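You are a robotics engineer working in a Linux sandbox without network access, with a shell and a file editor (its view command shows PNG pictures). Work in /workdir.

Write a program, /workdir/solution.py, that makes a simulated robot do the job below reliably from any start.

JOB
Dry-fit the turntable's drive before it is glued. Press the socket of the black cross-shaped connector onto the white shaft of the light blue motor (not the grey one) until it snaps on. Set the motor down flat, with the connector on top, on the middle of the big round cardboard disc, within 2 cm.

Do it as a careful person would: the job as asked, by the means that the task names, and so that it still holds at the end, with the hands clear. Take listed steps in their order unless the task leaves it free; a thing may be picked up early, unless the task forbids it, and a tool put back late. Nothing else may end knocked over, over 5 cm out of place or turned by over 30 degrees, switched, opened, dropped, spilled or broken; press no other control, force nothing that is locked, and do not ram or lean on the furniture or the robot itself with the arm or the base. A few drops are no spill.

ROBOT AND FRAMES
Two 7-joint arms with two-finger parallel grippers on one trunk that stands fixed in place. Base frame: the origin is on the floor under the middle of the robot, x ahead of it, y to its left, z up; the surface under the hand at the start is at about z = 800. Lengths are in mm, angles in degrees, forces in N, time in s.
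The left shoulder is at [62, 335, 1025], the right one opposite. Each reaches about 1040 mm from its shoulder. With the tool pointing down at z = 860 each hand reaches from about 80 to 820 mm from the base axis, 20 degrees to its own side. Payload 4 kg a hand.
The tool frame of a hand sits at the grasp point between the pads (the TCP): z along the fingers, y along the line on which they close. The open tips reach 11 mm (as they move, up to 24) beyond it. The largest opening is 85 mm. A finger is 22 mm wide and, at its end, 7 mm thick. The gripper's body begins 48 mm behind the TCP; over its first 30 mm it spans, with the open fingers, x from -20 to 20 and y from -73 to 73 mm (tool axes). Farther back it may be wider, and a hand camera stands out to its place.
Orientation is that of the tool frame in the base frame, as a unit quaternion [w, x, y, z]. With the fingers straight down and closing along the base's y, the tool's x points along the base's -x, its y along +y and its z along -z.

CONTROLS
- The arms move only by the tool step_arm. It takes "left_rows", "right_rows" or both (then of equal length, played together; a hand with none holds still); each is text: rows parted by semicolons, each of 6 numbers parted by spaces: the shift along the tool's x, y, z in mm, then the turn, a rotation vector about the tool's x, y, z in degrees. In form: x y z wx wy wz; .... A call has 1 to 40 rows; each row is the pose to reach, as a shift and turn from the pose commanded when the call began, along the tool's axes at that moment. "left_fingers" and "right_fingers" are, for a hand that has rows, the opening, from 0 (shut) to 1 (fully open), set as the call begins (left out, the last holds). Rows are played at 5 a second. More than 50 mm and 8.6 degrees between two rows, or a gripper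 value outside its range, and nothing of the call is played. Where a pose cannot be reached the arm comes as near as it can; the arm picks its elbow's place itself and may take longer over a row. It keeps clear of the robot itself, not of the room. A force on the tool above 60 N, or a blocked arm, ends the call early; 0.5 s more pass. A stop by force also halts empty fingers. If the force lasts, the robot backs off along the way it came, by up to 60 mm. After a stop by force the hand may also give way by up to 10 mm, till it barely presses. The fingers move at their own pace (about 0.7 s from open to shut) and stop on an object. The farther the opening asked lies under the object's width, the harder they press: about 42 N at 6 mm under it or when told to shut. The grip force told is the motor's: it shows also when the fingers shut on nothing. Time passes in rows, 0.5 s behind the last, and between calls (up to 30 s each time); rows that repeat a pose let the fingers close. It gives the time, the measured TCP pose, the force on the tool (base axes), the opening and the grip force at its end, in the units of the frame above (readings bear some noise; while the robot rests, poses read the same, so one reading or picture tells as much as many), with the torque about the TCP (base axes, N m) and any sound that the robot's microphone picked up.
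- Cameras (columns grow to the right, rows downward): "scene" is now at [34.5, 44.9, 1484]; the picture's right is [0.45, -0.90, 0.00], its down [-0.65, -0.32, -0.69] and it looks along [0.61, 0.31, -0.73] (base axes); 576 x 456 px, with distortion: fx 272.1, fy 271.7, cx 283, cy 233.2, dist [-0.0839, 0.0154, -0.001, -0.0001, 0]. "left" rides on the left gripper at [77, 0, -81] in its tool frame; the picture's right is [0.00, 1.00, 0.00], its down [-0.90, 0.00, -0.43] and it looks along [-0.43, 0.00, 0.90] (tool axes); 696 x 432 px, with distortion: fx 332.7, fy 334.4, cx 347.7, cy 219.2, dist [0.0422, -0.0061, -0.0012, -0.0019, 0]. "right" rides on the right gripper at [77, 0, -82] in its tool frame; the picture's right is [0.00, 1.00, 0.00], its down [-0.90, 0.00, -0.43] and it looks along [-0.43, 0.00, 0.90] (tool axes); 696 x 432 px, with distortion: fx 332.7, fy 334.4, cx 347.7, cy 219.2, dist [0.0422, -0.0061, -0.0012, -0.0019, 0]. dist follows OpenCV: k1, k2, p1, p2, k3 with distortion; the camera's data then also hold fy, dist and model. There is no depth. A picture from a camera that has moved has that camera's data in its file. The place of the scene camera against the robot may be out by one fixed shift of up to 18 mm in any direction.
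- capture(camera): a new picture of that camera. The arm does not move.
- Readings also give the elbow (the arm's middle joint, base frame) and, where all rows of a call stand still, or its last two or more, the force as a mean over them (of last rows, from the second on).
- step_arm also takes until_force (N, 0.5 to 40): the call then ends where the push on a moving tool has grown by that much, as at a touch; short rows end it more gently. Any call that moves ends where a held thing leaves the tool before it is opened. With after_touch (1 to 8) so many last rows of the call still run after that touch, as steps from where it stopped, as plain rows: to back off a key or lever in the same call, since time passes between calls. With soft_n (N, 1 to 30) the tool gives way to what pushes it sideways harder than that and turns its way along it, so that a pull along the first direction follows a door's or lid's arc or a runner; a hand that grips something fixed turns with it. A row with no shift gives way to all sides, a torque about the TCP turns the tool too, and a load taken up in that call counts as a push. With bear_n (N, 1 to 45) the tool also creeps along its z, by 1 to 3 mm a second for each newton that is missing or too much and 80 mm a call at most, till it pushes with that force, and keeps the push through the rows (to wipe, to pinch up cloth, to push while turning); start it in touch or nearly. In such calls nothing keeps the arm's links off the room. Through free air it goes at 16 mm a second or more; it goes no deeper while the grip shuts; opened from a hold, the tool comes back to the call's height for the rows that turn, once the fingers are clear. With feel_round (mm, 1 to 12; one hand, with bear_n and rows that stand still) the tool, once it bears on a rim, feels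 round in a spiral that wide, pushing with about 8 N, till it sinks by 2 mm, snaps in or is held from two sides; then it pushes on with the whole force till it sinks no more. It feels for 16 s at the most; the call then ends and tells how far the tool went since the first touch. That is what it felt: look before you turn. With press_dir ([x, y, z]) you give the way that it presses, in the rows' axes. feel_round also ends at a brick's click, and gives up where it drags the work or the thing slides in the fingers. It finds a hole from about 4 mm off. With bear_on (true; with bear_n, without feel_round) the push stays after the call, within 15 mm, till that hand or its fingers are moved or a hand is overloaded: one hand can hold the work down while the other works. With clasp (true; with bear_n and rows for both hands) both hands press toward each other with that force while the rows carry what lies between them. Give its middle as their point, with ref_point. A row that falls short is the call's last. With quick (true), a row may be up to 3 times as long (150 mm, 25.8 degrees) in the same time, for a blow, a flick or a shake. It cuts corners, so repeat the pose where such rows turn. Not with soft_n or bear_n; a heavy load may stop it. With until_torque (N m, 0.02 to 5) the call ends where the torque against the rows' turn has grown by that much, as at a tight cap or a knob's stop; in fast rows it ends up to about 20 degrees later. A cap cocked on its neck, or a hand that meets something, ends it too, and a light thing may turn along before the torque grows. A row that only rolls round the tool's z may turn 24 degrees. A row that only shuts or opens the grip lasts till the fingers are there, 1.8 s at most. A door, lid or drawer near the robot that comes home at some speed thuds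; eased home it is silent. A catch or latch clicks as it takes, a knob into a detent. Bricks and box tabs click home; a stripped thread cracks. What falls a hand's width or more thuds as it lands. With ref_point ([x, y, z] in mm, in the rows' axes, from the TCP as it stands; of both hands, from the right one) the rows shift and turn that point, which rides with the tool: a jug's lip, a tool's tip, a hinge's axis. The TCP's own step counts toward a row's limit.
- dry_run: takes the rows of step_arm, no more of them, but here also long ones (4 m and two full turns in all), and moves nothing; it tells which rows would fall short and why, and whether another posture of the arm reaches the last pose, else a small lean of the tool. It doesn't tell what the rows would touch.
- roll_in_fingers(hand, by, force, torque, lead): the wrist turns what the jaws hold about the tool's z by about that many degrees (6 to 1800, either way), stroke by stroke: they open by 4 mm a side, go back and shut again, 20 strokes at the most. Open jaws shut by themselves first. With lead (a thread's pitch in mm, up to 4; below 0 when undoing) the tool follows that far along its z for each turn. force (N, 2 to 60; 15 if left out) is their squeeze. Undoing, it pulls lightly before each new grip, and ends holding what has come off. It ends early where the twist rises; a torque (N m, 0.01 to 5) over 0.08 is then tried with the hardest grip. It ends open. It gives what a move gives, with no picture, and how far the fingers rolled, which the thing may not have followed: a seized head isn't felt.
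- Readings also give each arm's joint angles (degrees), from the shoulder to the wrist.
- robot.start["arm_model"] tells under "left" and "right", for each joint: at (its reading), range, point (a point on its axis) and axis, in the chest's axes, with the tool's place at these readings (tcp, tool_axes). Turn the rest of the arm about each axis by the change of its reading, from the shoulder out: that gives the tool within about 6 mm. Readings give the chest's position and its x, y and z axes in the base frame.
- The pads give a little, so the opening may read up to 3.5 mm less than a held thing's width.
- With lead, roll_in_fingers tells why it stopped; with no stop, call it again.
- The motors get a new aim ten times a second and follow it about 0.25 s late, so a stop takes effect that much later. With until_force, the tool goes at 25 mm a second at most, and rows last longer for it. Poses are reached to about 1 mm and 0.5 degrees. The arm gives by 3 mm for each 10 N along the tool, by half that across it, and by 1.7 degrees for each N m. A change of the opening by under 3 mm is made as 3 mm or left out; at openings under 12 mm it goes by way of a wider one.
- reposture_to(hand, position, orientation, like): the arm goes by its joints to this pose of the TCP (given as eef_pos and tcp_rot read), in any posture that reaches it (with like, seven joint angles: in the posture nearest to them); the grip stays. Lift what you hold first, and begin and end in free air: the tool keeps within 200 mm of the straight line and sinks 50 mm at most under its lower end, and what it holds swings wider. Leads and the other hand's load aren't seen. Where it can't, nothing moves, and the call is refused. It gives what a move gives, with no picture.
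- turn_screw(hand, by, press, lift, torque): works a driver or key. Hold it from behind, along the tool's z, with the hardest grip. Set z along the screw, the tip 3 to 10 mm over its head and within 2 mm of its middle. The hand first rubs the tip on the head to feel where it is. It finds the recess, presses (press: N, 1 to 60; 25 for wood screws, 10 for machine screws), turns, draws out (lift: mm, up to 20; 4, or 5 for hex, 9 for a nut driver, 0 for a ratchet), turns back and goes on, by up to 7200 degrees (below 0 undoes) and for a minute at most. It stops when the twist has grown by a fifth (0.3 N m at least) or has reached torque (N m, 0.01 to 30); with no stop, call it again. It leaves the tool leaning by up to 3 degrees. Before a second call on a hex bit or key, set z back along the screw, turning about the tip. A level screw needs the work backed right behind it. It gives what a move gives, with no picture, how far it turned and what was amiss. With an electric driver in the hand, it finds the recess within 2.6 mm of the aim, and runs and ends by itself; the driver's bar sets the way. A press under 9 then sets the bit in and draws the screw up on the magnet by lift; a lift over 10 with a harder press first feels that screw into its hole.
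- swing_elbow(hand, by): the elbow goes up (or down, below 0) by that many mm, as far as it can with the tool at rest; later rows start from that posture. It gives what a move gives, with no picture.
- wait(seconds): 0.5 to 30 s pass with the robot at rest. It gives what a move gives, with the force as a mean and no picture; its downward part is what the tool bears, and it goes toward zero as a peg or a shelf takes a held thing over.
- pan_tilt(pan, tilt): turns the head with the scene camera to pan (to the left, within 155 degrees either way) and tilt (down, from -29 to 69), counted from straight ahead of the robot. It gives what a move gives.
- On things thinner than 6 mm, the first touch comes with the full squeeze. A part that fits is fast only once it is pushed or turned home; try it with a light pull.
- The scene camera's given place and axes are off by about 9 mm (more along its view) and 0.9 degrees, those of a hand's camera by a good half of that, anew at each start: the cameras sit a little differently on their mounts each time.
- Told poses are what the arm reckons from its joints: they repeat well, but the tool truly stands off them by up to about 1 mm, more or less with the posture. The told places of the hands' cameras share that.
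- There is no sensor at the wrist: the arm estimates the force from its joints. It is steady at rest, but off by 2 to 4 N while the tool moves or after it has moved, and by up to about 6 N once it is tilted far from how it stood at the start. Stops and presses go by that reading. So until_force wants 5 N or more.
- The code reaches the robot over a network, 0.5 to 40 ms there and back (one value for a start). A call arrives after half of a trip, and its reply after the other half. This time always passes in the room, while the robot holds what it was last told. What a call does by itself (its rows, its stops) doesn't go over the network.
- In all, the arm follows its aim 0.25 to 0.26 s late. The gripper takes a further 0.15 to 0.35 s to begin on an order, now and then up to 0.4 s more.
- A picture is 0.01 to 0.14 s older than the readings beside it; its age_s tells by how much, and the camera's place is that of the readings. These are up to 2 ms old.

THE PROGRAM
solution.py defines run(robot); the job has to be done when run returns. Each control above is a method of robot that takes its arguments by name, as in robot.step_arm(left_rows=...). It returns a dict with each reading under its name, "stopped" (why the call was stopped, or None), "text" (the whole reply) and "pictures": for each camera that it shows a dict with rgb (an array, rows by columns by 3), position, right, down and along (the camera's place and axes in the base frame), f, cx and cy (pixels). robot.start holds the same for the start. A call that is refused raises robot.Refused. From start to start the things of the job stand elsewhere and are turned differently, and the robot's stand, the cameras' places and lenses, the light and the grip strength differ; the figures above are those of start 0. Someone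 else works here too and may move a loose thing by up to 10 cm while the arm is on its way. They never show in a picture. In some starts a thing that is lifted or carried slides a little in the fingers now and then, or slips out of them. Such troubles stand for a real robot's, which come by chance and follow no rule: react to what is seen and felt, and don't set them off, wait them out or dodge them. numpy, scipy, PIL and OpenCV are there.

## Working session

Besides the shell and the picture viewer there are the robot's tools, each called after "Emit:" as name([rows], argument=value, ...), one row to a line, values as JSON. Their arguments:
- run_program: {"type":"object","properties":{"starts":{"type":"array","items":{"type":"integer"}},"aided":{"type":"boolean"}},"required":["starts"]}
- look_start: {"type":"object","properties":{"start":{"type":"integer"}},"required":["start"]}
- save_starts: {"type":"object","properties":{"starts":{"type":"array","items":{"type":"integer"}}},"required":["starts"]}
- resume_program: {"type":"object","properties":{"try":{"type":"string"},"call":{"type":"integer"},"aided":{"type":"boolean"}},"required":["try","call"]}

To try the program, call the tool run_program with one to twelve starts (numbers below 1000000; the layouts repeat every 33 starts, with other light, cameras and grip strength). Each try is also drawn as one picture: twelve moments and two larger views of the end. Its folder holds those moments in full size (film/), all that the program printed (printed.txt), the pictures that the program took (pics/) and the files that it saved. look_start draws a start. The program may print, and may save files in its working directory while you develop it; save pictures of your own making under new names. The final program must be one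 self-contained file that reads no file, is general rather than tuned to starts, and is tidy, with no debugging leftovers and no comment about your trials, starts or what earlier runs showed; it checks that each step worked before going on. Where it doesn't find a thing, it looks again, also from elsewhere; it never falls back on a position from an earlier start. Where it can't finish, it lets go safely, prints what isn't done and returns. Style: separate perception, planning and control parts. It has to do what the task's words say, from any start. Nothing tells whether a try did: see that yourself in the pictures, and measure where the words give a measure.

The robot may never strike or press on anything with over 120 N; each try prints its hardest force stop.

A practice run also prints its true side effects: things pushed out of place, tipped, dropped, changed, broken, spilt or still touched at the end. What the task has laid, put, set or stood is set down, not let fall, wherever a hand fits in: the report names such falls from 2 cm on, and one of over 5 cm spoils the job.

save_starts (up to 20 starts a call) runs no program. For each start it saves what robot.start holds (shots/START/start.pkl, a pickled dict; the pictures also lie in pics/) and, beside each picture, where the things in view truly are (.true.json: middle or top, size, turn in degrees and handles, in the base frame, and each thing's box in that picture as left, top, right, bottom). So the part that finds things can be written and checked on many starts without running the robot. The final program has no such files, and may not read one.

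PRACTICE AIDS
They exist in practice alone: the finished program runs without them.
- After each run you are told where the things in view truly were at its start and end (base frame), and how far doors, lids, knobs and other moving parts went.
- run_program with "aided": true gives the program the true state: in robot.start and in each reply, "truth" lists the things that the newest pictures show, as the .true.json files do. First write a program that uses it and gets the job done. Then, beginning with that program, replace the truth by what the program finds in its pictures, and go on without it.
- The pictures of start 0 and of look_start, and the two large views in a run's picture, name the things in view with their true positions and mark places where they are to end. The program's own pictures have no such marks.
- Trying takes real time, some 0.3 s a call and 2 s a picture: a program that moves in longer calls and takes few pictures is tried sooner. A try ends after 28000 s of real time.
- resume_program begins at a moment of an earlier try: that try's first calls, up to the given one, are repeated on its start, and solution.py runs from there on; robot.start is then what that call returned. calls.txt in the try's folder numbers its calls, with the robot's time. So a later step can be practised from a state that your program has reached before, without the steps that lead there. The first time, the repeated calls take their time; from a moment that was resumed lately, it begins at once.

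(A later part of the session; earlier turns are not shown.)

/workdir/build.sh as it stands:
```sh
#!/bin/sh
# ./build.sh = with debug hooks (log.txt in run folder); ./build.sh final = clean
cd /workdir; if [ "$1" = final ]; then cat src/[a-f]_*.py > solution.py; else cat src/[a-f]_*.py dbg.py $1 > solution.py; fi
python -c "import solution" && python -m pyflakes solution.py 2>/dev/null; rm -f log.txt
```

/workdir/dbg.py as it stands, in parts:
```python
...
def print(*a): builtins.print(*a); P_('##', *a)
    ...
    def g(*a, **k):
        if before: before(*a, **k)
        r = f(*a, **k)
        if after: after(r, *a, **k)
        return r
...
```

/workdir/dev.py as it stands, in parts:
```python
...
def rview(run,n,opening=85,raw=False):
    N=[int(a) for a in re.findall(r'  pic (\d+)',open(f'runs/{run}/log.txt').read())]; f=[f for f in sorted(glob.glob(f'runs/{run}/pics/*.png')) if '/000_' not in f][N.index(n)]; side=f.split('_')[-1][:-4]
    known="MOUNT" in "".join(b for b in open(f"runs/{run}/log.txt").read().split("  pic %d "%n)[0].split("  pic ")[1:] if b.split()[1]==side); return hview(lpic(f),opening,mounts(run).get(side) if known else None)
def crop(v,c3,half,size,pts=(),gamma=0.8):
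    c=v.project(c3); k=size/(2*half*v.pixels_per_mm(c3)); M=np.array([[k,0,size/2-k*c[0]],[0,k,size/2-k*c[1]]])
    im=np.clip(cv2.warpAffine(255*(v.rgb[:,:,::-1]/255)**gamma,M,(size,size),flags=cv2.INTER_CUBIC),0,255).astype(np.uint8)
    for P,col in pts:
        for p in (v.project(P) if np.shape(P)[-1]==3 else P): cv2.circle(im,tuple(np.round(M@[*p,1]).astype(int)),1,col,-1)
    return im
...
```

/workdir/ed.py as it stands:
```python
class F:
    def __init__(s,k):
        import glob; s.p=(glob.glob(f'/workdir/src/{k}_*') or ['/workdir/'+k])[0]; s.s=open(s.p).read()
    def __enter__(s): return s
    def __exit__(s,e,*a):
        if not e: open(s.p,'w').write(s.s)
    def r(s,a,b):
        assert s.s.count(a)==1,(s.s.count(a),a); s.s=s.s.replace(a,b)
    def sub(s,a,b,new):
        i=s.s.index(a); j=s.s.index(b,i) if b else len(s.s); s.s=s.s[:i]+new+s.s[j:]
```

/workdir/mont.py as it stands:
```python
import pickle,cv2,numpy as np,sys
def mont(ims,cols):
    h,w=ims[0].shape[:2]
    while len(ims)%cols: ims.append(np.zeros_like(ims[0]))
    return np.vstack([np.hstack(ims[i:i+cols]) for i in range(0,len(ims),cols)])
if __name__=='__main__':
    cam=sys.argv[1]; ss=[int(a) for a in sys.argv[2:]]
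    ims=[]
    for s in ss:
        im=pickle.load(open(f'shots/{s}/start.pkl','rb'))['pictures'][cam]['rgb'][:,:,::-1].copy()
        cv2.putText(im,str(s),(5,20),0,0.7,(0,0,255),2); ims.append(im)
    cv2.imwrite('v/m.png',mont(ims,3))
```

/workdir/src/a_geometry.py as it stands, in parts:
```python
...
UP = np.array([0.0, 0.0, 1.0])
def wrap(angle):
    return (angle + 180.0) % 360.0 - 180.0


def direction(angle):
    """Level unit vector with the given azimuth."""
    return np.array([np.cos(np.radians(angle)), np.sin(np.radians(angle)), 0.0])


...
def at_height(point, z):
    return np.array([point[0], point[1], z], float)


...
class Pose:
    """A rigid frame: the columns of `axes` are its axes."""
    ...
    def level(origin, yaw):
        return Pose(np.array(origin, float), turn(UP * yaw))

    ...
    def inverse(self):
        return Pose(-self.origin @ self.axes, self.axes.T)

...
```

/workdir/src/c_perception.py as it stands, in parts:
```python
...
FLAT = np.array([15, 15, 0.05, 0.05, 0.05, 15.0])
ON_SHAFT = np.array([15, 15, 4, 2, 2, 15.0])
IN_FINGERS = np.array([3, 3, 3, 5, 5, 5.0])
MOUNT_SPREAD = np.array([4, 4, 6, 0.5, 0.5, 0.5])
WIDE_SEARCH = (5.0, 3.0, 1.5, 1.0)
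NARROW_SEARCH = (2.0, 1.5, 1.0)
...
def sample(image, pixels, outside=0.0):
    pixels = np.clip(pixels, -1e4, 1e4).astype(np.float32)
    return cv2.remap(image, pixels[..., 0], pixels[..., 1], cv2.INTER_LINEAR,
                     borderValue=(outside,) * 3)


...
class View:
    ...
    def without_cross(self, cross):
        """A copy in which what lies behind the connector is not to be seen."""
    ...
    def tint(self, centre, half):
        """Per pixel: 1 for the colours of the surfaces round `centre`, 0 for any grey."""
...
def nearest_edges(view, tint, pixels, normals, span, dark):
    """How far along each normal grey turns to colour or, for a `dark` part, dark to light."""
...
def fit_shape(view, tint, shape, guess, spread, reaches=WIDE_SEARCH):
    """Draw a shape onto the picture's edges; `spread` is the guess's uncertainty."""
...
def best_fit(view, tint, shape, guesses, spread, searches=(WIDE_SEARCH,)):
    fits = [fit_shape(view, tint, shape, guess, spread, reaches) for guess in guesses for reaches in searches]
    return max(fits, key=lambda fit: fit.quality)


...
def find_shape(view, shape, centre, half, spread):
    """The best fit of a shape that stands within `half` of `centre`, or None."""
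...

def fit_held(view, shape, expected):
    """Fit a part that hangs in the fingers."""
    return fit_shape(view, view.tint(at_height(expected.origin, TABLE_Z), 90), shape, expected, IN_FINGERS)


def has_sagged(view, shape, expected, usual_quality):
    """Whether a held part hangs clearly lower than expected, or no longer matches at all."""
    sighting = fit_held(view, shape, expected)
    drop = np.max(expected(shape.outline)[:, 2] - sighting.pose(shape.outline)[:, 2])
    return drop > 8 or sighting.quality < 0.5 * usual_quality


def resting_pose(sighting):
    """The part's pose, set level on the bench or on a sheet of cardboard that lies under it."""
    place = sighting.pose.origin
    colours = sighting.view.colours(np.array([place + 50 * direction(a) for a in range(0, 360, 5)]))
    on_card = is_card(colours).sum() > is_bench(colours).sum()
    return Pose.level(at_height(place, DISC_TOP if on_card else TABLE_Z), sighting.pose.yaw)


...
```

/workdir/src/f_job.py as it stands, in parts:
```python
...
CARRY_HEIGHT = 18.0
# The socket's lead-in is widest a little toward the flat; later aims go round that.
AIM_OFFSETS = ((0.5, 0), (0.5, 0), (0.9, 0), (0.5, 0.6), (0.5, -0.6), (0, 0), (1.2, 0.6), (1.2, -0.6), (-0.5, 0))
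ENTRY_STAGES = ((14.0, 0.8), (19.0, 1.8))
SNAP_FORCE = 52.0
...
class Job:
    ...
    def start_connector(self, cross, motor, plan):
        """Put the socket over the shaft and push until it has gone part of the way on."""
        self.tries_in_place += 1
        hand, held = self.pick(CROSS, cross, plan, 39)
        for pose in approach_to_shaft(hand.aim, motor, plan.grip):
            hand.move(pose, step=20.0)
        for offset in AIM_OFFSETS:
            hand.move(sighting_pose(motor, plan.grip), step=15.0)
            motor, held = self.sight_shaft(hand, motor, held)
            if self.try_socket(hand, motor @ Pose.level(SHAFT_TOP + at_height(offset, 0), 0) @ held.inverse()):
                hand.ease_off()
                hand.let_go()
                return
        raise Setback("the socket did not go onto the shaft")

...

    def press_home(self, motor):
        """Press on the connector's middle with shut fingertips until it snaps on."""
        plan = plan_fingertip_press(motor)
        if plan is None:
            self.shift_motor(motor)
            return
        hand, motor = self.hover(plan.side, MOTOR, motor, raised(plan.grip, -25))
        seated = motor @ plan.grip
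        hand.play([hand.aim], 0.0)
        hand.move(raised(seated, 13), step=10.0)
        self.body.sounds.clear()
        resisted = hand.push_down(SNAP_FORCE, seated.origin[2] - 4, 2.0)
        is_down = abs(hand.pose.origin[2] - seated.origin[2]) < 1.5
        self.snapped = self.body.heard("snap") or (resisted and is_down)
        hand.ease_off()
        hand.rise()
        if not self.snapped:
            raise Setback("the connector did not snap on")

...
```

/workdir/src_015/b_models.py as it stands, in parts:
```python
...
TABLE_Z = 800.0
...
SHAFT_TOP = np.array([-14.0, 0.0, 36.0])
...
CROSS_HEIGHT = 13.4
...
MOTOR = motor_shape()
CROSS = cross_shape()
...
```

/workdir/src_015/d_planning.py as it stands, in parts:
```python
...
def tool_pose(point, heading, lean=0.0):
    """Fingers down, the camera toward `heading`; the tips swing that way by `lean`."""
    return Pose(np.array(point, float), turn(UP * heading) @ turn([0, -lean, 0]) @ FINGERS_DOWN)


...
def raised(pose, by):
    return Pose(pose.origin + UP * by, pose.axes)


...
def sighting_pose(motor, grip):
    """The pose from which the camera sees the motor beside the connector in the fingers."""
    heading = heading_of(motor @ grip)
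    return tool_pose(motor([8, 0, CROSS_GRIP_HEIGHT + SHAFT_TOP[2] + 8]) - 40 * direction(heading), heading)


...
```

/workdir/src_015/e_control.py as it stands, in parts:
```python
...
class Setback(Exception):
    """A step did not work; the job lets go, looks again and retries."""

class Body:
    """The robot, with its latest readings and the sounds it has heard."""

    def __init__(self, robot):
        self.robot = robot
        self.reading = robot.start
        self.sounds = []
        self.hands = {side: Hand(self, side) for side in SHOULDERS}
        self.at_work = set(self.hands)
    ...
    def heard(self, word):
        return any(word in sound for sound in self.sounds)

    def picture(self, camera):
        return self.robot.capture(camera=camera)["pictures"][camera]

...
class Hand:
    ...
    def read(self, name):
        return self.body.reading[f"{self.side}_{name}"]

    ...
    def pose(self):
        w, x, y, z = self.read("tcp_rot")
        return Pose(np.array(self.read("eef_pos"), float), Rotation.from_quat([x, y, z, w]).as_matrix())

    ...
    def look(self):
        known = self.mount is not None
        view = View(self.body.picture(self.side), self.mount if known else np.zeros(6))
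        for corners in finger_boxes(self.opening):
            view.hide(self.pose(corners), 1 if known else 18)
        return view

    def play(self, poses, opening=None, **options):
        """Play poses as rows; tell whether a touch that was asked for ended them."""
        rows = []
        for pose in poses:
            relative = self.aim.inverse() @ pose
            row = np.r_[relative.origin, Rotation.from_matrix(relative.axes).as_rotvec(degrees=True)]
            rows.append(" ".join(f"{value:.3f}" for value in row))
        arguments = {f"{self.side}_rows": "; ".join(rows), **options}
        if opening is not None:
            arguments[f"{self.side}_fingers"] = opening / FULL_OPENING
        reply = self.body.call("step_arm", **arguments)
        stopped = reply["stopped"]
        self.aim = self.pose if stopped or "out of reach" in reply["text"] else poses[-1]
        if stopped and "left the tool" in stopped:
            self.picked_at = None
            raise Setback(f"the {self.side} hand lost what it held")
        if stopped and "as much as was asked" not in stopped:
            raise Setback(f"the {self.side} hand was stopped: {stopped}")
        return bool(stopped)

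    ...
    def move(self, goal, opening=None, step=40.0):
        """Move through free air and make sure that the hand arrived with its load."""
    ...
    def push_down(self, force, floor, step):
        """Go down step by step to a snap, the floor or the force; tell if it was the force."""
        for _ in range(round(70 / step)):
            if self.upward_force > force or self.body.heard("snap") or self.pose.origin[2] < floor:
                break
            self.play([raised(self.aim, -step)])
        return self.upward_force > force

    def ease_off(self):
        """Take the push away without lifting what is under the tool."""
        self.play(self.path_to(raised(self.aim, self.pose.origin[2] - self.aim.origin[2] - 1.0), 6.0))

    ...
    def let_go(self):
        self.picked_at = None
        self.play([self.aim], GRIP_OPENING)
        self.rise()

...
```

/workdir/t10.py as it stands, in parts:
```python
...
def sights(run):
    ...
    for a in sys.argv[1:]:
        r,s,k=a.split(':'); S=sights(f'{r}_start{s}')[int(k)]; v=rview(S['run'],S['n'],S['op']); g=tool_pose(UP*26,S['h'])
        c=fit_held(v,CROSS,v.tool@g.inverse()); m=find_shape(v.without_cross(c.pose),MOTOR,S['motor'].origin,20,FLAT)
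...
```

View /workdir/v/m.png

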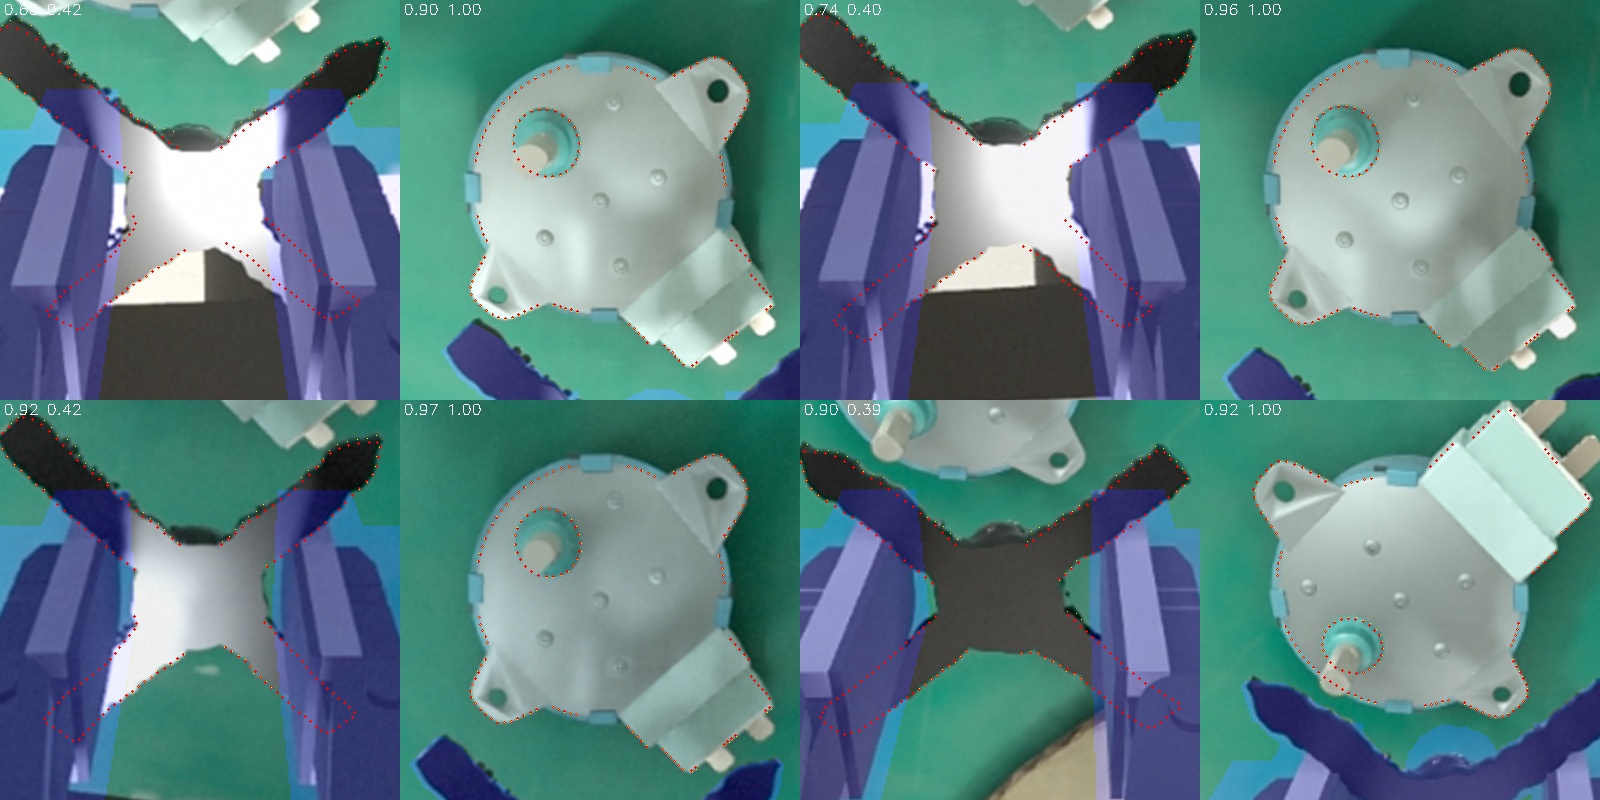

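```bash
cd /workdir && cat > e1.py <<'EOF'
from ed import F
with F('c') as f:
    f.sub('def nearest_edges(','def match_edges','''def nearest_edges(view, tint, pixels, normals, span, black, glossy):
    """How far along each normal grey turns to colour, and whether it does.

    A `black` part also ends where it gets lighter and, at edges that are
    `glossy` and may bear a highlight, where it gets darker.
    """
    def change(values):
        return np.roll(values, -3, axis=1) - np.roll(values, 3, axis=1)

    offsets = np.arange(-np.ceil(span) - 3, np.ceil(span) + 3.1, 0.5)
    lines = pixels[:, None] + offsets[:, None] * normals[:, None]
    colour, light = sample(tint, lines), sample(view.rgb, lines).mean(axis=2)
    colouring = np.maximum(change(np.clip(colour, 0.0, 0.75)), 0)
    shading = 0.5 * change(np.log(light + 15)) * black
    shading = np.where(glossy[:, None] & (np.roll(colour, 3, axis=1) < 0.35), shading, np.maximum(shading, 0))
    strength = colouring + abs(shading)
    best = np.argmax(strength * np.where(abs(offsets) <= span, 1 - 0.5 * (offsets / span) ** 2, 0), 1)

    rows = np.arange(len(pixels))
    step = shading[rows, best, None]
    signal = np.where(abs(step) > colouring[rows, best, None], np.sign(step) * light, (colour - 0.3) * light)
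    near = np.clip(best[:, None] + np.arange(-4, 5), 0, len(offsets) - 1)
    slope = np.maximum(np.gradient(signal, axis=1)[rows[:, None], near], 1e-3) ** 2
    return np.sum(slope * offsets[near], axis=1) / slope.sum(axis=1), strength[rows, best] > 0.12


''')
    f.r('''    shift, found = nearest_edges(view, tint, pixels, normals, max(reach * scale, 2.0), shape is CROSS)
''','''    span = max(reach * scale, 2.0)
    shift, found = nearest_edges(view, tint, pixels, normals, span, shape is CROSS, ~facing[visible])
''')
EOF
cat > t11.py <<'EOF'
"""Where did each tap land (as estimated), and did it go in?"""
from dev import *
from t10 import sights
import sys
rows=[]
for d in [d for a in sys.argv[1:] for d in sorted(glob.glob(f'runs/{a}*'))]:
    run=d[5:]
    for k,S in enumerate(sights(run)):
        if S['depth'] is None: continue
        v=rview(run,S['n'],S['op']); g=tool_pose(UP*26,S['h'])
        c=fit_held(v,CROSS,v.tool@g.inverse()); c=fit_held(v,CROSS,c.pose); m=find_shape(v.without_cross(c.pose),MOTOR,S['motor'].origin,20,FLAT)
        P=[(np.array(a.split(),float),float(h),float(f)) for a,h,f in re.findall(r't[\d.]+ \[(.*?)\] h(\S+) l\S+ F \[.*?, .*?, (.*?)\]',S['blk'].split('PUSH')[0])]
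        p,h,_=next((x for x in P if x[2]>P[1][2]+2.5),P[-1]); 
        prev=open(f'runs/{run}/log.txt').read().split('  pic %d '%S['n'])[0]; p0=np.array(re.findall(r't[\d.]+ \[(.*?)\] h',prev)[-1].split(),float)
        off=m.pose.inverse()(c.pose.origin+p-p0)-SHAFT_TOP; held=v.tool.inverse()@c.pose
        rv=Rotation.from_matrix((held@g).axes).as_rotvec(degrees=True)
        rows.append((S['h'],*off,S['depth']))
        print('%-12s %d %s h%4.0f q%.2f off %5.2f %5.2f z%5.1f depth %4.1f %s | held %5.1f %5.1f %5.1f rot %4.1f %4.1f %4.1f'%(run,k,S['side'][0],S['h'],c.quality,*off,S['depth'],'HIT ' if S['depth']>2 else '    ',*held.origin,*rv))
np.save('taps.npy',rows)
EOF
python e1.py; OMP_NUM_THREADS=1 python t11.py 015 016
```

```text
015_start1   0 l h 137 q0.84 off -0.07 -1.04 z  1.1 depth -1.1      | held   0.1  -0.8  25.2 rot  3.2 -1.0  0.8
015_start1   1 l h 137 q0.84 off -1.04 -0.91 z  0.6 depth  2.9 HIT  | held   0.1  -0.8  25.1 rot  3.1 -1.0  0.8
015_start11  0 l h  47 q0.92 off  1.24  0.54 z  0.3 depth  3.5 HIT  | held   0.5   0.3  24.9 rot -1.1  0.3 -0.8
015_start12  0 l h  47 q0.96 off  0.63  0.20 z -0.7 depth  4.3 HIT  | held  -0.1   0.0  29.2 rot -0.2 -0.4 -0.3
015_start17  0 r h  47 q0.87 off  1.06  0.22 z -0.6 depth  4.3 HIT  | held   0.4   0.6  25.8 rot -0.9  0.3 -1.0
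015_start5   0 r h  47 q0.86 off  0.98  0.11 z -0.6 depth  4.0 HIT  | held  -0.2   0.1  25.9 rot -1.4 -0.1 -0.9
015_start6   0 l h  47 q0.94 off  0.66 -0.12 z -1.0 depth  5.2 HIT  | held   0.2   0.4  25.4 rot -1.3  0.0 -0.1
015_start8   0 l h  47 q0.94 off  1.11  0.79 z -0.5 depth  0.5      | held  -0.3   0.0  26.0 rot -0.9  0.2 -0.0
015_start8   1 l h  47 q0.94 off  0.75  0.36 z -0.6 depth  0.7      | held  -0.3  -0.1  25.9 rot -0.3  0.1  0.2
015_start8   2 l h  47 q0.92 off  0.97  0.17 z -0.9 depth  1.0      | held  -0.3  -0.1  25.9 rot -0.2  0.0  0.3
015_start8   3 l h  47 q0.92 off  0.19  0.19 z -1.9 depth  5.8 HIT  | held  -0.3  -0.0  25.9 rot -0.8  0.0  0.0
015_start9   0 r h  47 q0.94 off  1.36 -0.67 z -2.1 depth  5.6 HIT  | held   0.3   0.7  25.9 rot -2.4 -0.2 -1.2
016_start13  0 l h  47 q0.92 off  0.70  0.22 z -0.2 depth  0.1      | held   0.0  -0.3  25.5 rot -0.2  0.1  0.3
016_start13  1 l h  47 q0.92 off  0.59  0.01 z -0.7 depth  2.8 HIT  | held   0.3  -0.2  25.2 rot -0.7  0.2  0.1
016_start14  0 r h 137 q0.92 off  0.69 -0.06 z -0.1 depth -0.1      | held  -0.3  -0.3  26.0 rot  0.2 -0.6 -0.1
016_start14  1 r h 137 q0.90 off  0.62 -0.11 z  0.1 depth -0.2      | held  -0.2  -0.3  26.0 rot  0.4 -0.5  0.0
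016_start14  2 r h 137 q0.89 off  0.21 -0.45 z  0.2 depth -0.4      | held  -0.2  -0.5  25.9 rot  1.3 -0.6  0.3
016_start14  3 r h 137 q0.90 off -0.01 -0.08 z  0.2 depth -0.5      | held  -0.2  -0.5  25.8 rot  1.1 -0.6  0.3
016_start14  4 r h 137 q0.90 off -0.12 -1.35 z -0.8 depth  3.7 HIT  | held  -0.2  -0.4  25.9 rot  1.0 -0.6  0.3
016_start15  0 r h  47 q0.88 off  0.67 -0.00 z -0.6 depth  5.8 HIT  | held   0.0   0.1  26.2 rot -1.0 -0.1 -0.2
016_start18  0 l h 137 q0.75 off -0.89 -1.38 z -0.3 depth  4.7 HIT  | held   0.2  -0.3  25.5 rot  2.7 -1.0  0.4
016_start19  0 r h 137 q0.79 off -0.77  0.17 z  0.9 depth  0.0      | held   0.6  -0.7  25.2 rot  3.9 -0.0  1.0
016_start19  1 r h 137 q0.90 off  0.07 -0.09 z  0.8 depth -1.2      | held   0.3  -0.3  25.6 rot  1.6 -0.0  0.2
016_start19  2 r h 137 q0.88 off  0.38 -0.57 z  0.9 depth -0.8      | held   0.4  -0.5  25.6 rot  2.9 -0.2  0.8
016_start19  3 r h 137 q0.88 off -0.39 -0.15 z  0.7 depth -1.3      | held   0.3  -0.5  25.7 rot  2.7 -0.1  0.7
016_start19  4 r h 137 q0.88 off -0.07 -1.40 z  0.5 depth -0.7      | held   0.3  -0.6  25.6 rot  2.9 -0.2  0.8
016_start19  5 r h 137 q0.84 off -1.26 -0.77 z  1.1 depth -1.2      | held   0.6  -0.8  25.3 rot  4.0 -0.2  1.2
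016_start19  6 r h 137 q0.84 off  0.20  0.02 z  0.9 depth -1.0      | held   0.5  -0.6  25.5 rot  3.2 -0.2  0.9
016_start19  7 r h 137 q0.84 off  0.60 -0.94 z  1.1 depth -1.6      | held   0.5  -0.7  25.4 rot  3.5 -0.3  1.0
016_start19  8 r h 137 q0.88 off -1.26 -0.52 z  0.9 depth -1.3      | held   0.3  -0.6  25.6 rot  3.0 -0.3  0.9
016_start19  9 r h 137 q0.84 off -0.24 -0.26 z  0.9 depth -0.8      | held   0.3  -0.6  26.0 rot  3.1 -0.4  0.8
016_start19  10 r h 137 q0.84 off -0.28 -0.36 z  0.7 depth -0.8      | held   0.3  -0.6  26.0 rot  3.1 -0.5  0.8
016_start19  11 r h 137 q0.86 off -0.57 -1.02 z  0.2 depth  3.4 HIT  | held   0.3  -0.6  26.0 rot  3.3 -0.4  0.9
016_start20  0 l h -43 q0.92 off -0.15 -0.06 z -0.7 depth  4.4 HIT  | held   0.3  -0.1  25.7 rot -0.5  0.0 -1.0
016_start21  0 r h  47 q0.90 off  0.54 -0.51 z -0.7 depth  4.3 HIT  | held   0.2  -0.0  26.3 rot -0.4 -0.3 -0.2
016_start22  0 l h  47 q0.92 off  1.13 -0.14 z -0.1 depth  4.4 HIT  | held   0.2   0.0  25.2 rot -0.8  0.0 -0.2
016_start23  0 l h 137 q0.92 off  0.40 -0.53 z -0.4 depth  3.8 HIT  | held  -0.7   0.1  30.3 rot -0.0 -0.9 -0.6
```

```bash
cd /workdir; cat > t12.py <<'EOF'
from dev import *
from t10 import sights
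import sys
ims=[]
for a in sys.argv[1:]:
    r,s,k=a.split(':'); S=sights(f'{r}_start{s}')[int(k)]; v=rview(S['run'],S['n'],S['op']); g=tool_pose(UP*26,S['h'])
    c=fit_held(v,CROSS,v.tool@g.inverse()); c=fit_held(v,CROSS,c.pose)
    ring=np.array([6.5*direction(a) for a in range(0,360,15)])
    im=crop(v,c.pose(UP*13+8*direction(S['h'])),34,540,[(c.pose(ring),(0,255,255)),(c.pose(c.points),(0,0,255))],gamma=.55); cv2.putText(im,a,(5,18),0,.6,(0,0,255),2); ims.append(im[60:440])
cv2.imwrite('v/m.png',mont(ims,3))
EOF
python t12.py 016:19:0 016:19:5 016:14:0 015:1:0 016:18:0 016:23:0
```

```text
(no output)
```

View /workdir/v/m.png

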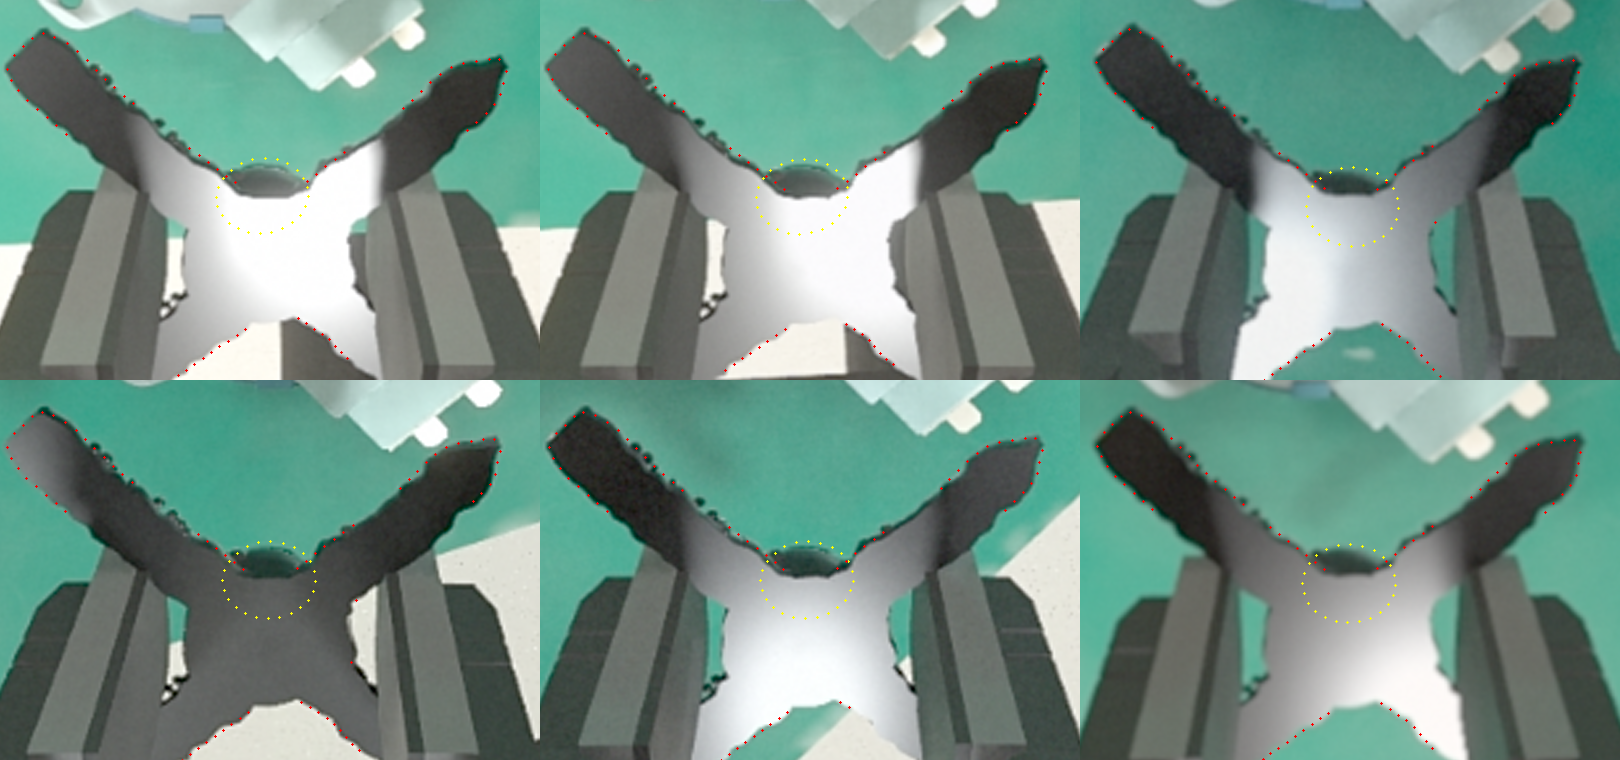

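```bash
cd /workdir && python - <<'EOF'
from ed import F
with F('t11.py') as f:
    f.r("c=fit_held(v,CROSS,v.tool@g.inverse()); c=fit_held(v,CROSS,c.pose);","c=fit_held(v,CROSS,v.tool@g.inverse()); c=fit_shape(v,v.tint(at_height(c.pose.origin,800),90),CROSS,Pose.level(c.pose(UP*13.4)-UP*13.4,c.pose.yaw),np.array([3,3,3,.05,.05,5]),NARROW_SEARCH);")
EOF
cat > t13.py <<'EOF'
import numpy as np,cv2
T=np.load('taps.npy'); im=np.full((420,1680,3),255,np.uint8)
for i,h in enumerate((47,137,-43,-133)):
    o=np.array([210+420*i,210]); cv2.putText(im,str(h),(int(o[0])-200,20),0,.7,(0,0,0),2)
    for k in range(-2,3):
        cv2.line(im,(int(o[0])-200,210+90*k),(int(o[0])+200,210+90*k),(200,200,200) if k else (0,0,0)); cv2.line(im,(int(o[0])+90*k,10),(int(o[0])+90*k,410),(200,200,200) if k else (0,0,0))
    for _,x,y,z,d in T[T[:,0]==h]: cv2.circle(im,(int(o[0]+90*x),int(210-90*y)),6,(0,160,0) if d>2 else (0,0,255),-1)
cv2.imwrite('v/m.png',im)
EOF
OMP_NUM_THREADS=1 python t11.py 014_start[0247] 014_start16 015 016; python t13.py
```

```text
014_start0   0 l h  47 q0.87 off  1.02  0.99 z  0.3 depth  0.8      | held   0.4  -0.0  24.7 rot  0.1  0.1 -0.6
014_start0   1 l h  47 q0.83 off  1.12  0.29 z -0.2 depth  4.8 HIT  | held   0.1  -0.1  25.0 rot -0.1 -0.0 -0.7
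014_start2   0 r h  47 q0.85 off  0.64  0.26 z -0.2 depth  3.6 HIT  | held   0.5  -0.1  25.4 rot -0.0 -0.1  0.3
014_start4   0 r h  47 q0.91 off  1.30  0.26 z  0.1 depth  0.1      | held   0.3  -0.3  25.4 rot  0.2 -0.1  0.3
014_start4   1 r h  47 q0.89 off  0.54  0.51 z -0.1 depth  0.6      | held   0.3  -0.2  25.4 rot -0.2 -0.0  0.0
014_start7   0 r h 137 q0.90 off -0.11  0.56 z -0.4 depth  0.9      | held   1.1   0.3  24.0 rot -0.1 -0.1 -0.3
014_start7   1 r h 137 q0.88 off  0.50  0.14 z -1.0 depth  5.2 HIT  | held   1.2   0.3  23.8 rot  0.1 -0.1 -0.2
014_start16  0 l h 137 q0.84 off  0.25 -0.17 z  0.1 depth  4.0 HIT  | held   0.2   0.1  25.4 rot  0.3  0.0 -0.0
015_start1   0 l h 137 q0.82 off  0.26 -0.38 z  1.1 depth -1.1      | held   0.3  -0.1  25.3 rot  0.2 -0.1 -0.3
015_start1   1 l h 137 q0.85 off -0.53 -0.45 z  0.3 depth  2.9 HIT  | held   0.1  -0.1  25.4 rot -0.0 -0.4 -0.4
015_start11  0 l h  47 q0.91 off  0.95  0.57 z  0.2 depth  3.5 HIT  | held   0.3   0.1  25.0 rot -0.2  0.1 -0.4
015_start12  0 l h  47 q0.97 off  0.61  0.15 z -0.8 depth  4.3 HIT  | held  -0.1   0.0  29.3 rot -0.2 -0.3 -0.3
015_start17  0 r h  47 q0.87 off  0.66  0.21 z -0.7 depth  4.3 HIT  | held   0.2   0.3  25.9 rot  0.2 -0.2 -0.5
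015_start5   0 r h  47 q0.86 off  0.79  0.31 z -0.6 depth  4.0 HIT  | held  -0.2  -0.1  26.0 rot -0.3  0.1 -0.3
015_start6   0 l h  47 q0.92 off  0.39  0.01 z -1.1 depth  5.2 HIT  | held   0.2   0.1  25.5 rot -0.0 -0.1  0.5
015_start8   0 l h  47 q0.92 off  0.64  0.74 z -0.7 depth  0.5      | held  -0.7  -0.3  26.2 rot  0.2 -0.4  0.4
015_start8   1 l h  47 q0.91 off  0.52  0.25 z -0.8 depth  0.7      | held  -0.5  -0.2  26.1 rot -0.1 -0.1  0.3
015_start8   2 l h  47 q0.91 off  0.90  0.15 z -0.9 depth  1.0      | held  -0.4  -0.2  25.9 rot -0.1 -0.1  0.3
015_start8   3 l h  47 q0.91 off -0.05  0.25 z -2.0 depth  5.8 HIT  | held  -0.4  -0.2  26.0 rot -0.0 -0.1  0.4
015_start9   0 r h  47 q0.93 off  0.78 -0.49 z -2.4 depth  5.6 HIT  | held  -0.0   0.1  26.2 rot  0.1 -0.1 -0.2
016_start13  0 l h  47 q0.93 off  0.49  0.21 z -0.2 depth  0.1      | held  -0.1  -0.5  25.5 rot  0.2 -0.4  0.5
016_start13  1 l h  47 q0.92 off  0.42  0.11 z -0.7 depth  2.8 HIT  | held   0.2  -0.4  25.3 rot  0.0  0.2  0.5
016_start14  0 r h 137 q0.89 off  0.59  0.07 z -0.2 depth -0.1      | held  -0.1  -0.2  26.0 rot  0.1 -0.0 -0.1
016_start14  1 r h 137 q0.87 off  0.62  0.04 z  0.1 depth -0.2      | held  -0.1  -0.2  26.0 rot  0.1 -0.2 -0.1
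016_start14  2 r h 137 q0.89 off  0.36 -0.22 z  0.1 depth -0.4      | held  -0.1  -0.2  26.0 rot  0.1 -0.2 -0.1
016_start14  3 r h 137 q0.87 off  0.06  0.21 z  0.1 depth -0.5      | held  -0.0  -0.2  25.9 rot  0.0  0.0 -0.1
016_start14  4 r h 137 q0.87 off -0.04 -1.09 z -0.8 depth  3.7 HIT  | held  -0.1  -0.2  26.0 rot -0.0 -0.1 -0.1
016_start15  0 r h  47 q0.93 off  0.47  0.10 z -0.7 depth  5.8 HIT  | held  -0.0  -0.1  26.4 rot -0.0  0.1  0.2
016_start18  0 l h 137 q0.76 off -0.61 -0.50 z -0.4 depth  4.7 HIT  | held   0.6   0.5  25.6 rot -0.1 -0.1 -0.9
016_start19  0 r h 137 q0.81 off  0.13  0.47 z  0.4 depth  0.0      | held   0.2   0.1  25.6 rot  0.2 -0.1 -0.4
016_start19  1 r h 137 q0.82 off  0.42  0.20 z  0.9 depth -1.2      | held   0.2   0.1  25.5 rot  0.0 -0.3 -0.5
016_start19  2 r h 137 q0.81 off  0.96 -0.30 z  0.6 depth -0.8      | held   0.1   0.1  25.8 rot  0.1 -0.1 -0.4
016_start19  3 r h 137 q0.83 off  0.11  0.18 z  0.4 depth -1.3      | held   0.2   0.1  25.9 rot  0.1  0.2 -0.3
016_start19  4 r h 137 q0.78 off  0.55 -1.11 z  0.2 depth -0.7      | held   0.1   0.1  25.9 rot -0.1 -0.1 -0.4
016_start19  5 r h 137 q0.83 off -0.41 -0.41 z  0.7 depth -1.2      | held   0.2   0.1  25.8 rot  0.1  0.1 -0.3
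016_start19  6 r h 137 q0.80 off  0.81  0.42 z  0.6 depth -1.0      | held   0.3   0.1  25.8 rot  0.0  0.1 -0.4
016_start19  7 r h 137 q0.79 off  1.32 -0.61 z  0.8 depth -1.6      | held   0.2   0.1  25.8 rot  0.1 -0.1 -0.4
016_start19  8 r h 137 q0.81 off -0.77 -0.02 z  0.7 depth -1.3      | held   0.3   0.1  25.8 rot  0.1  0.2 -0.3
016_start19  9 r h 137 q0.75 off  0.32  0.15 z  0.6 depth -0.8      | held   0.2   0.1  26.3 rot -0.0  0.1 -0.4
016_start19  10 r h 137 q0.77 off  0.34  0.08 z  0.4 depth -0.8      | held   0.1   0.1  26.3 rot -0.1 -0.2 -0.5
016_start19  11 r h 137 q0.80 off  0.05 -0.68 z -0.1 depth  3.4 HIT  | held   0.1   0.0  26.3 rot  0.2 -0.2 -0.4
016_start20  0 l h -43 q0.90 off  0.01 -0.07 z -0.7 depth  4.4 HIT  | held   0.4  -0.2  25.6 rot -0.2  0.3 -0.8
016_start21  0 r h  47 q0.89 off  0.41 -0.48 z -0.8 depth  4.3 HIT  | held   0.1  -0.2  26.4 rot  0.2 -0.1  0.1
016_start22  0 l h  47 q0.90 off  0.83 -0.04 z -0.2 depth  4.4 HIT  | held   0.1  -0.3  25.3 rot  0.4 -0.1  0.4
016_start23  0 l h 137 q0.89 off  0.18 -0.23 z -0.4 depth  3.8 HIT  | held  -0.3   0.1  30.3 rot -0.2 -0.0 -0.8
```

View /workdir/v/m.png

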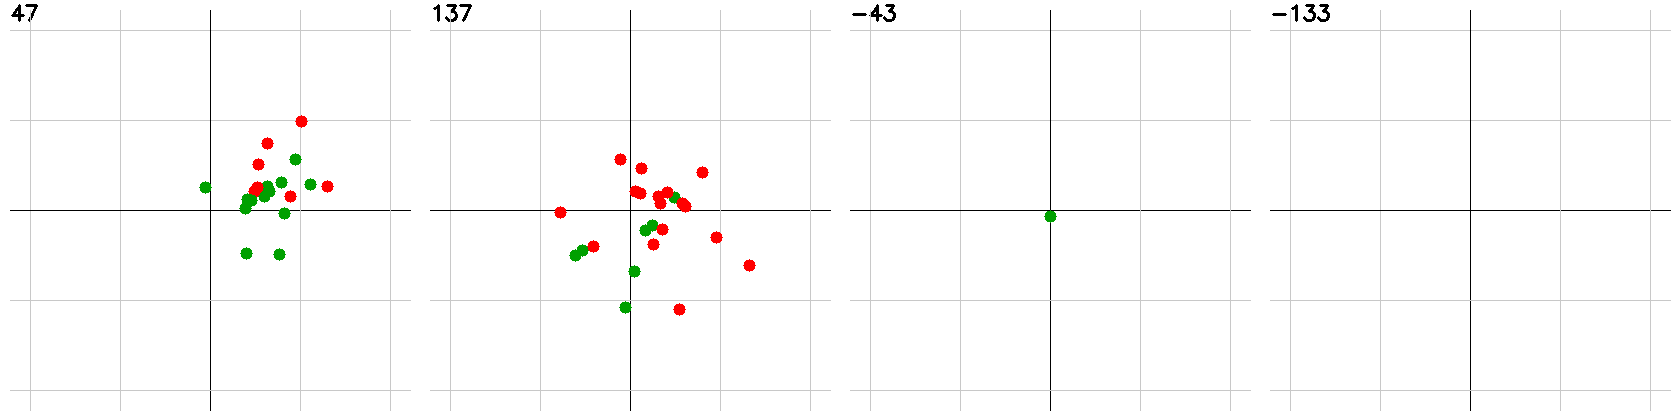

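```bash
cd /workdir && cat q2.py t7.py; cat t5.py | head -30
```

```text
def run(robot):
    import pickle
    job=Job(robot); motor=resting_pose(job.scout.find(MOTOR)); cross=resting_pose(job.scout.find(CROSS))
    plan=plan_press(cross,motor); hand,held=job.pick(CROSS,cross,plan,(24,39))
    for pose in approach_to_shaft(hand.aim,motor,plan.grip): hand.move(pose,step=25.)
    rng=np.random.default_rng(1); R=[]
    for i in range(32):
        motor,held=job.sight_shaft(hand,motor,held)
        off=1.5*np.sqrt((i+.5)/32)*direction(137.5*i)
        mouth=motor@Pose.level(SHAFT_TOP+off,0)@held.inverse()
        rel=lambda: Pose.level(-SHAFT_TOP,0)@motor.inverse()@hand.pose@held
        hand.move(raised(mouth,6),step=15.); hand.move(raised(mouth,2)); f0=hand.upward_force; L=[]
        for k in range(12):
            hand.play([raised(hand.aim,-1.5)]); L.append((*rel().origin,hand.upward_force-f0,rel().yaw,rel().tilt))
            if L[-1][3]>9 or L[-1][2]<-1.5: break
        R.append((off,np.array(L),(plan.grip@held).origin,(plan.grip@held).axes)); pickle.dump((plan.side,heading_of(plan.grip),R),open('taps.pkl','wb'))
        hand.move(raised(mouth,8),step=6.); hand.move(sighting_pose(motor,plan.grip),step=15.)
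    job.recover()
from dev import *
import sys
ims=[]
for f in sorted(glob.glob('runs/%s_*/taps.pkl'%sys.argv[1])):
    side,h,R=pickle.load(open(f,'rb')); im=np.full((440,440,3),255,np.uint8); cv2.putText(im,'%s %s %.0f'%(f.split('/')[1],side,h),(5,15),0,.5,(0,0,0))
    for r in (50,100,150): cv2.circle(im,(220,220),r,(200,200,200))
    E=[]
    for off,L,ho,ha in R:
        c=L[np.argmax(L[:,2]<0.6)]; d=L[-1][2]; E.append(c[:2]-off[:2])
        p=(int(220+100*c[0]),int(220-100*c[1])); cv2.circle(im,p,5,(0,160,0) if d<-0.7 else (0,0,255),-1); cv2.putText(im,'%.1f'%d,(p[0]+5,p[1]),0,.35,(0,0,0))
    print(f,len(R),'pos err',np.mean(E,0),np.std(E,0),'held',np.mean([r[2] for r in R],0),np.std([r[2] for r in R],0))
    ims.append(im)
cv2.imwrite('v/m.png',mont(ims,3))
from dev import *
import time
ims=[]
for s in range(33):
    T=truths(s); st=pickle.load(open(f'shots/{s}/start.pkl','rb')); v=View(st['pictures']['scene'])
    m=T['blue turntable motor']; motor=Pose.level(at_height(m['centre'],800),m['yaw'])@Pose.level((-8,0,0),0)
    cross=Pose.level(at_height(T['black cross connector']['centre'],800),-90); disc=np.array(T['cardboard disc middle']['top'])
    t0=time.time(); p=plan_press(cross,motor); d=plan_delivery(motor,disc); t1=time.time()
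    ob=clutter(v,np.array([620,50,800.]),500)
    sh=None if p and d else plan_shift(motor,cross,disc,ob)
    print(s,motor.origin[:2].round(),round(motor.yaw),disc[:2],'press',p and (p.side,round(heading_of(p.grip))),'deliv',d and (d.side,round(180-d.grip.tilt)),'shift',sh and (sh.side,sh.goal.origin[:2].round(),round(sh.goal.yaw),round(sh.effort(motor)),round(np.linalg.norm(ob-sh.goal.origin,axis=1).min())),'%.2f %.2f'%(t1-t0,time.time()-t1))
    im=v.rgb[:,:,::-1].astype(np.uint8).copy()
    for q in v.project(ob): cv2.circle(im,tuple(np.round(q).astype(int)),0,(0,0,255),-1)
    if sh: cv2.circle(im,tuple(np.round(v.project(sh.goal.origin)).astype(int)),8,(0,255,255),2)
    if s<6: ims.append(im)
cv2.imwrite('v/m.png',mont(ims,3))
```

```bash
cd /workdir && cat > e1.py <<'EOF'
from ed import F
with F('c') as f:
    f.r("IN_FINGERS = np.array([3, 3, 3, 5, 5, 5.0])\n","IN_FINGERS = np.array([3, 3, 3, 5, 5, 5.0])\nLEVEL_IN_FINGERS = np.array([3, 3, 3, 0.05, 0.05, 5.0])\n")
    f.sub('def fit_held(','def has_sagged','''def fit_held(view, shape, expected, spread=IN_FINGERS):
    """Fit a part that hangs in the fingers."""
    tint = view.tint(at_height(expected.origin, TABLE_Z), 90)
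    return best_fit(view, tint, shape, [expected], spread, (WIDE_SEARCH, NARROW_SEARCH))


def level_cross(view, cross):
    """Refit a held connector as level: it was gripped so, and one view tells its tilt poorly."""
    guess = Pose.level(cross(UP * CROSS_HEIGHT) - UP * CROSS_HEIGHT, cross.yaw)
    return fit_held(view, CROSS, guess, LEVEL_IN_FINGERS).pose


''')
with F('e') as f:
    f.r('''class Body:''','''class Overload(Setback):
    """The robot stopped because the force on a tool reached its limit."""


class Body:''')
    f.r('''        if stopped and "as much as was asked" not in stopped:
''','''        if stopped and "passed its limit" in stopped:
            raise Overload(f"the {self.side} hand met something hard")
        if stopped and "as much as was asked" not in stopped:
''')
    f.r('''            self.play([raised(self.aim, -step)])
''','''            try:
                self.play([raised(self.aim, -step)])
            except Overload:
                return True
''')
with F('f') as f:
    f.sub("# The socket's lead-in","ENTRY_STAGES",'''# Where to aim the socket, relative to the shaft: its lead-in's middle, then round that.
AIMS = [np.array([0.1, -0.45, 0.0]) + radius * direction(angle)
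        for radius, angles in ((0.0, (0, 0)), (0.6, (270, 0, 180, 90)), (1.0, (225, 45, 315, 135)))
        for angle in angles]
MOST_HELD_TILT = 7.0
''')
    f.sub("        for offset in AIM_OFFSETS:","    def press_home",'''        for aim in AIMS:
            hand.move(sighting_pose(motor, plan.grip), step=15.0)
            motor, held = self.sight_shaft(hand, motor, held)
            mouth = motor @ Pose.level(SHAFT_TOP + aim, 0) @ held.inverse()
            if self.try_socket(hand, mouth) and not self.has_given_way(hand, held):
                hand.let_go()
                return
            hand.move(raised(mouth, 8), step=6.0)
        raise Setback("the socket did not go onto the shaft")

    def sight_shaft(self, hand, motor, held):
        """Measure the motor and the connector in the fingers in one picture."""
        view = hand.look()
        cross = fit_held(view, CROSS, hand.pose @ held)
        if cross.quality < 0.5 or cross.pose.tilt > MOST_HELD_TILT:
            raise Setback("the connector does not sit right in the fingers")
        sighting = find_shape(view.without_cross(cross.pose), MOTOR, motor.origin, 20, FLAT)
        if sighting is None or abs(wrap(sighting.pose.yaw - motor.yaw)) > 20:
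            raise Setback("the motor is not where it was")
        return resting_pose(sighting), hand.pose.inverse() @ level_cross(view, cross.pose)

    def try_socket(self, hand, mouth):
        """Push down from where socket and shaft meet, harder only if the hand sinks."""
        hand.move(raised(mouth, 6), step=15.0)
        hand.move(raised(mouth, 2))
        self.body.sounds.clear()
        rest, top = hand.upward_force, mouth.origin[2]
        for force, least_depth in ENTRY_STAGES:
            resisted = hand.push_down(rest + force, top - 12, 1.5)
            self.snapped = self.body.heard("snap")
            if not (self.snapped or (resisted and top - hand.pose.origin[2] > least_depth)):
                return False
        hand.ease_off()
        return True

    def has_given_way(self, hand, held):
        """Whether the hand sank only because the connector moved in the fingers."""
        if self.snapped:
            return False
        expected = hand.pose @ held
        cross = fit_held(hand.look(), CROSS, expected)
        return cross.quality > 0.5 and (cross.pose.tilt > 12 or cross.pose.origin[2] > expected.origin[2] + 2)

''')
    f.r("((14.0, 0.8), (19.0, 1.8))","((14.0, 0.8), (19.0, 2.2))")
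with F('t11.py') as f:
    f.sub("c=fit_shape(v,v.tint(at_h"," m=find_shape","c.pose=level_cross(v,c.pose);")
EOF
python e1.py; ./build.sh
```

```text
(no output)
```

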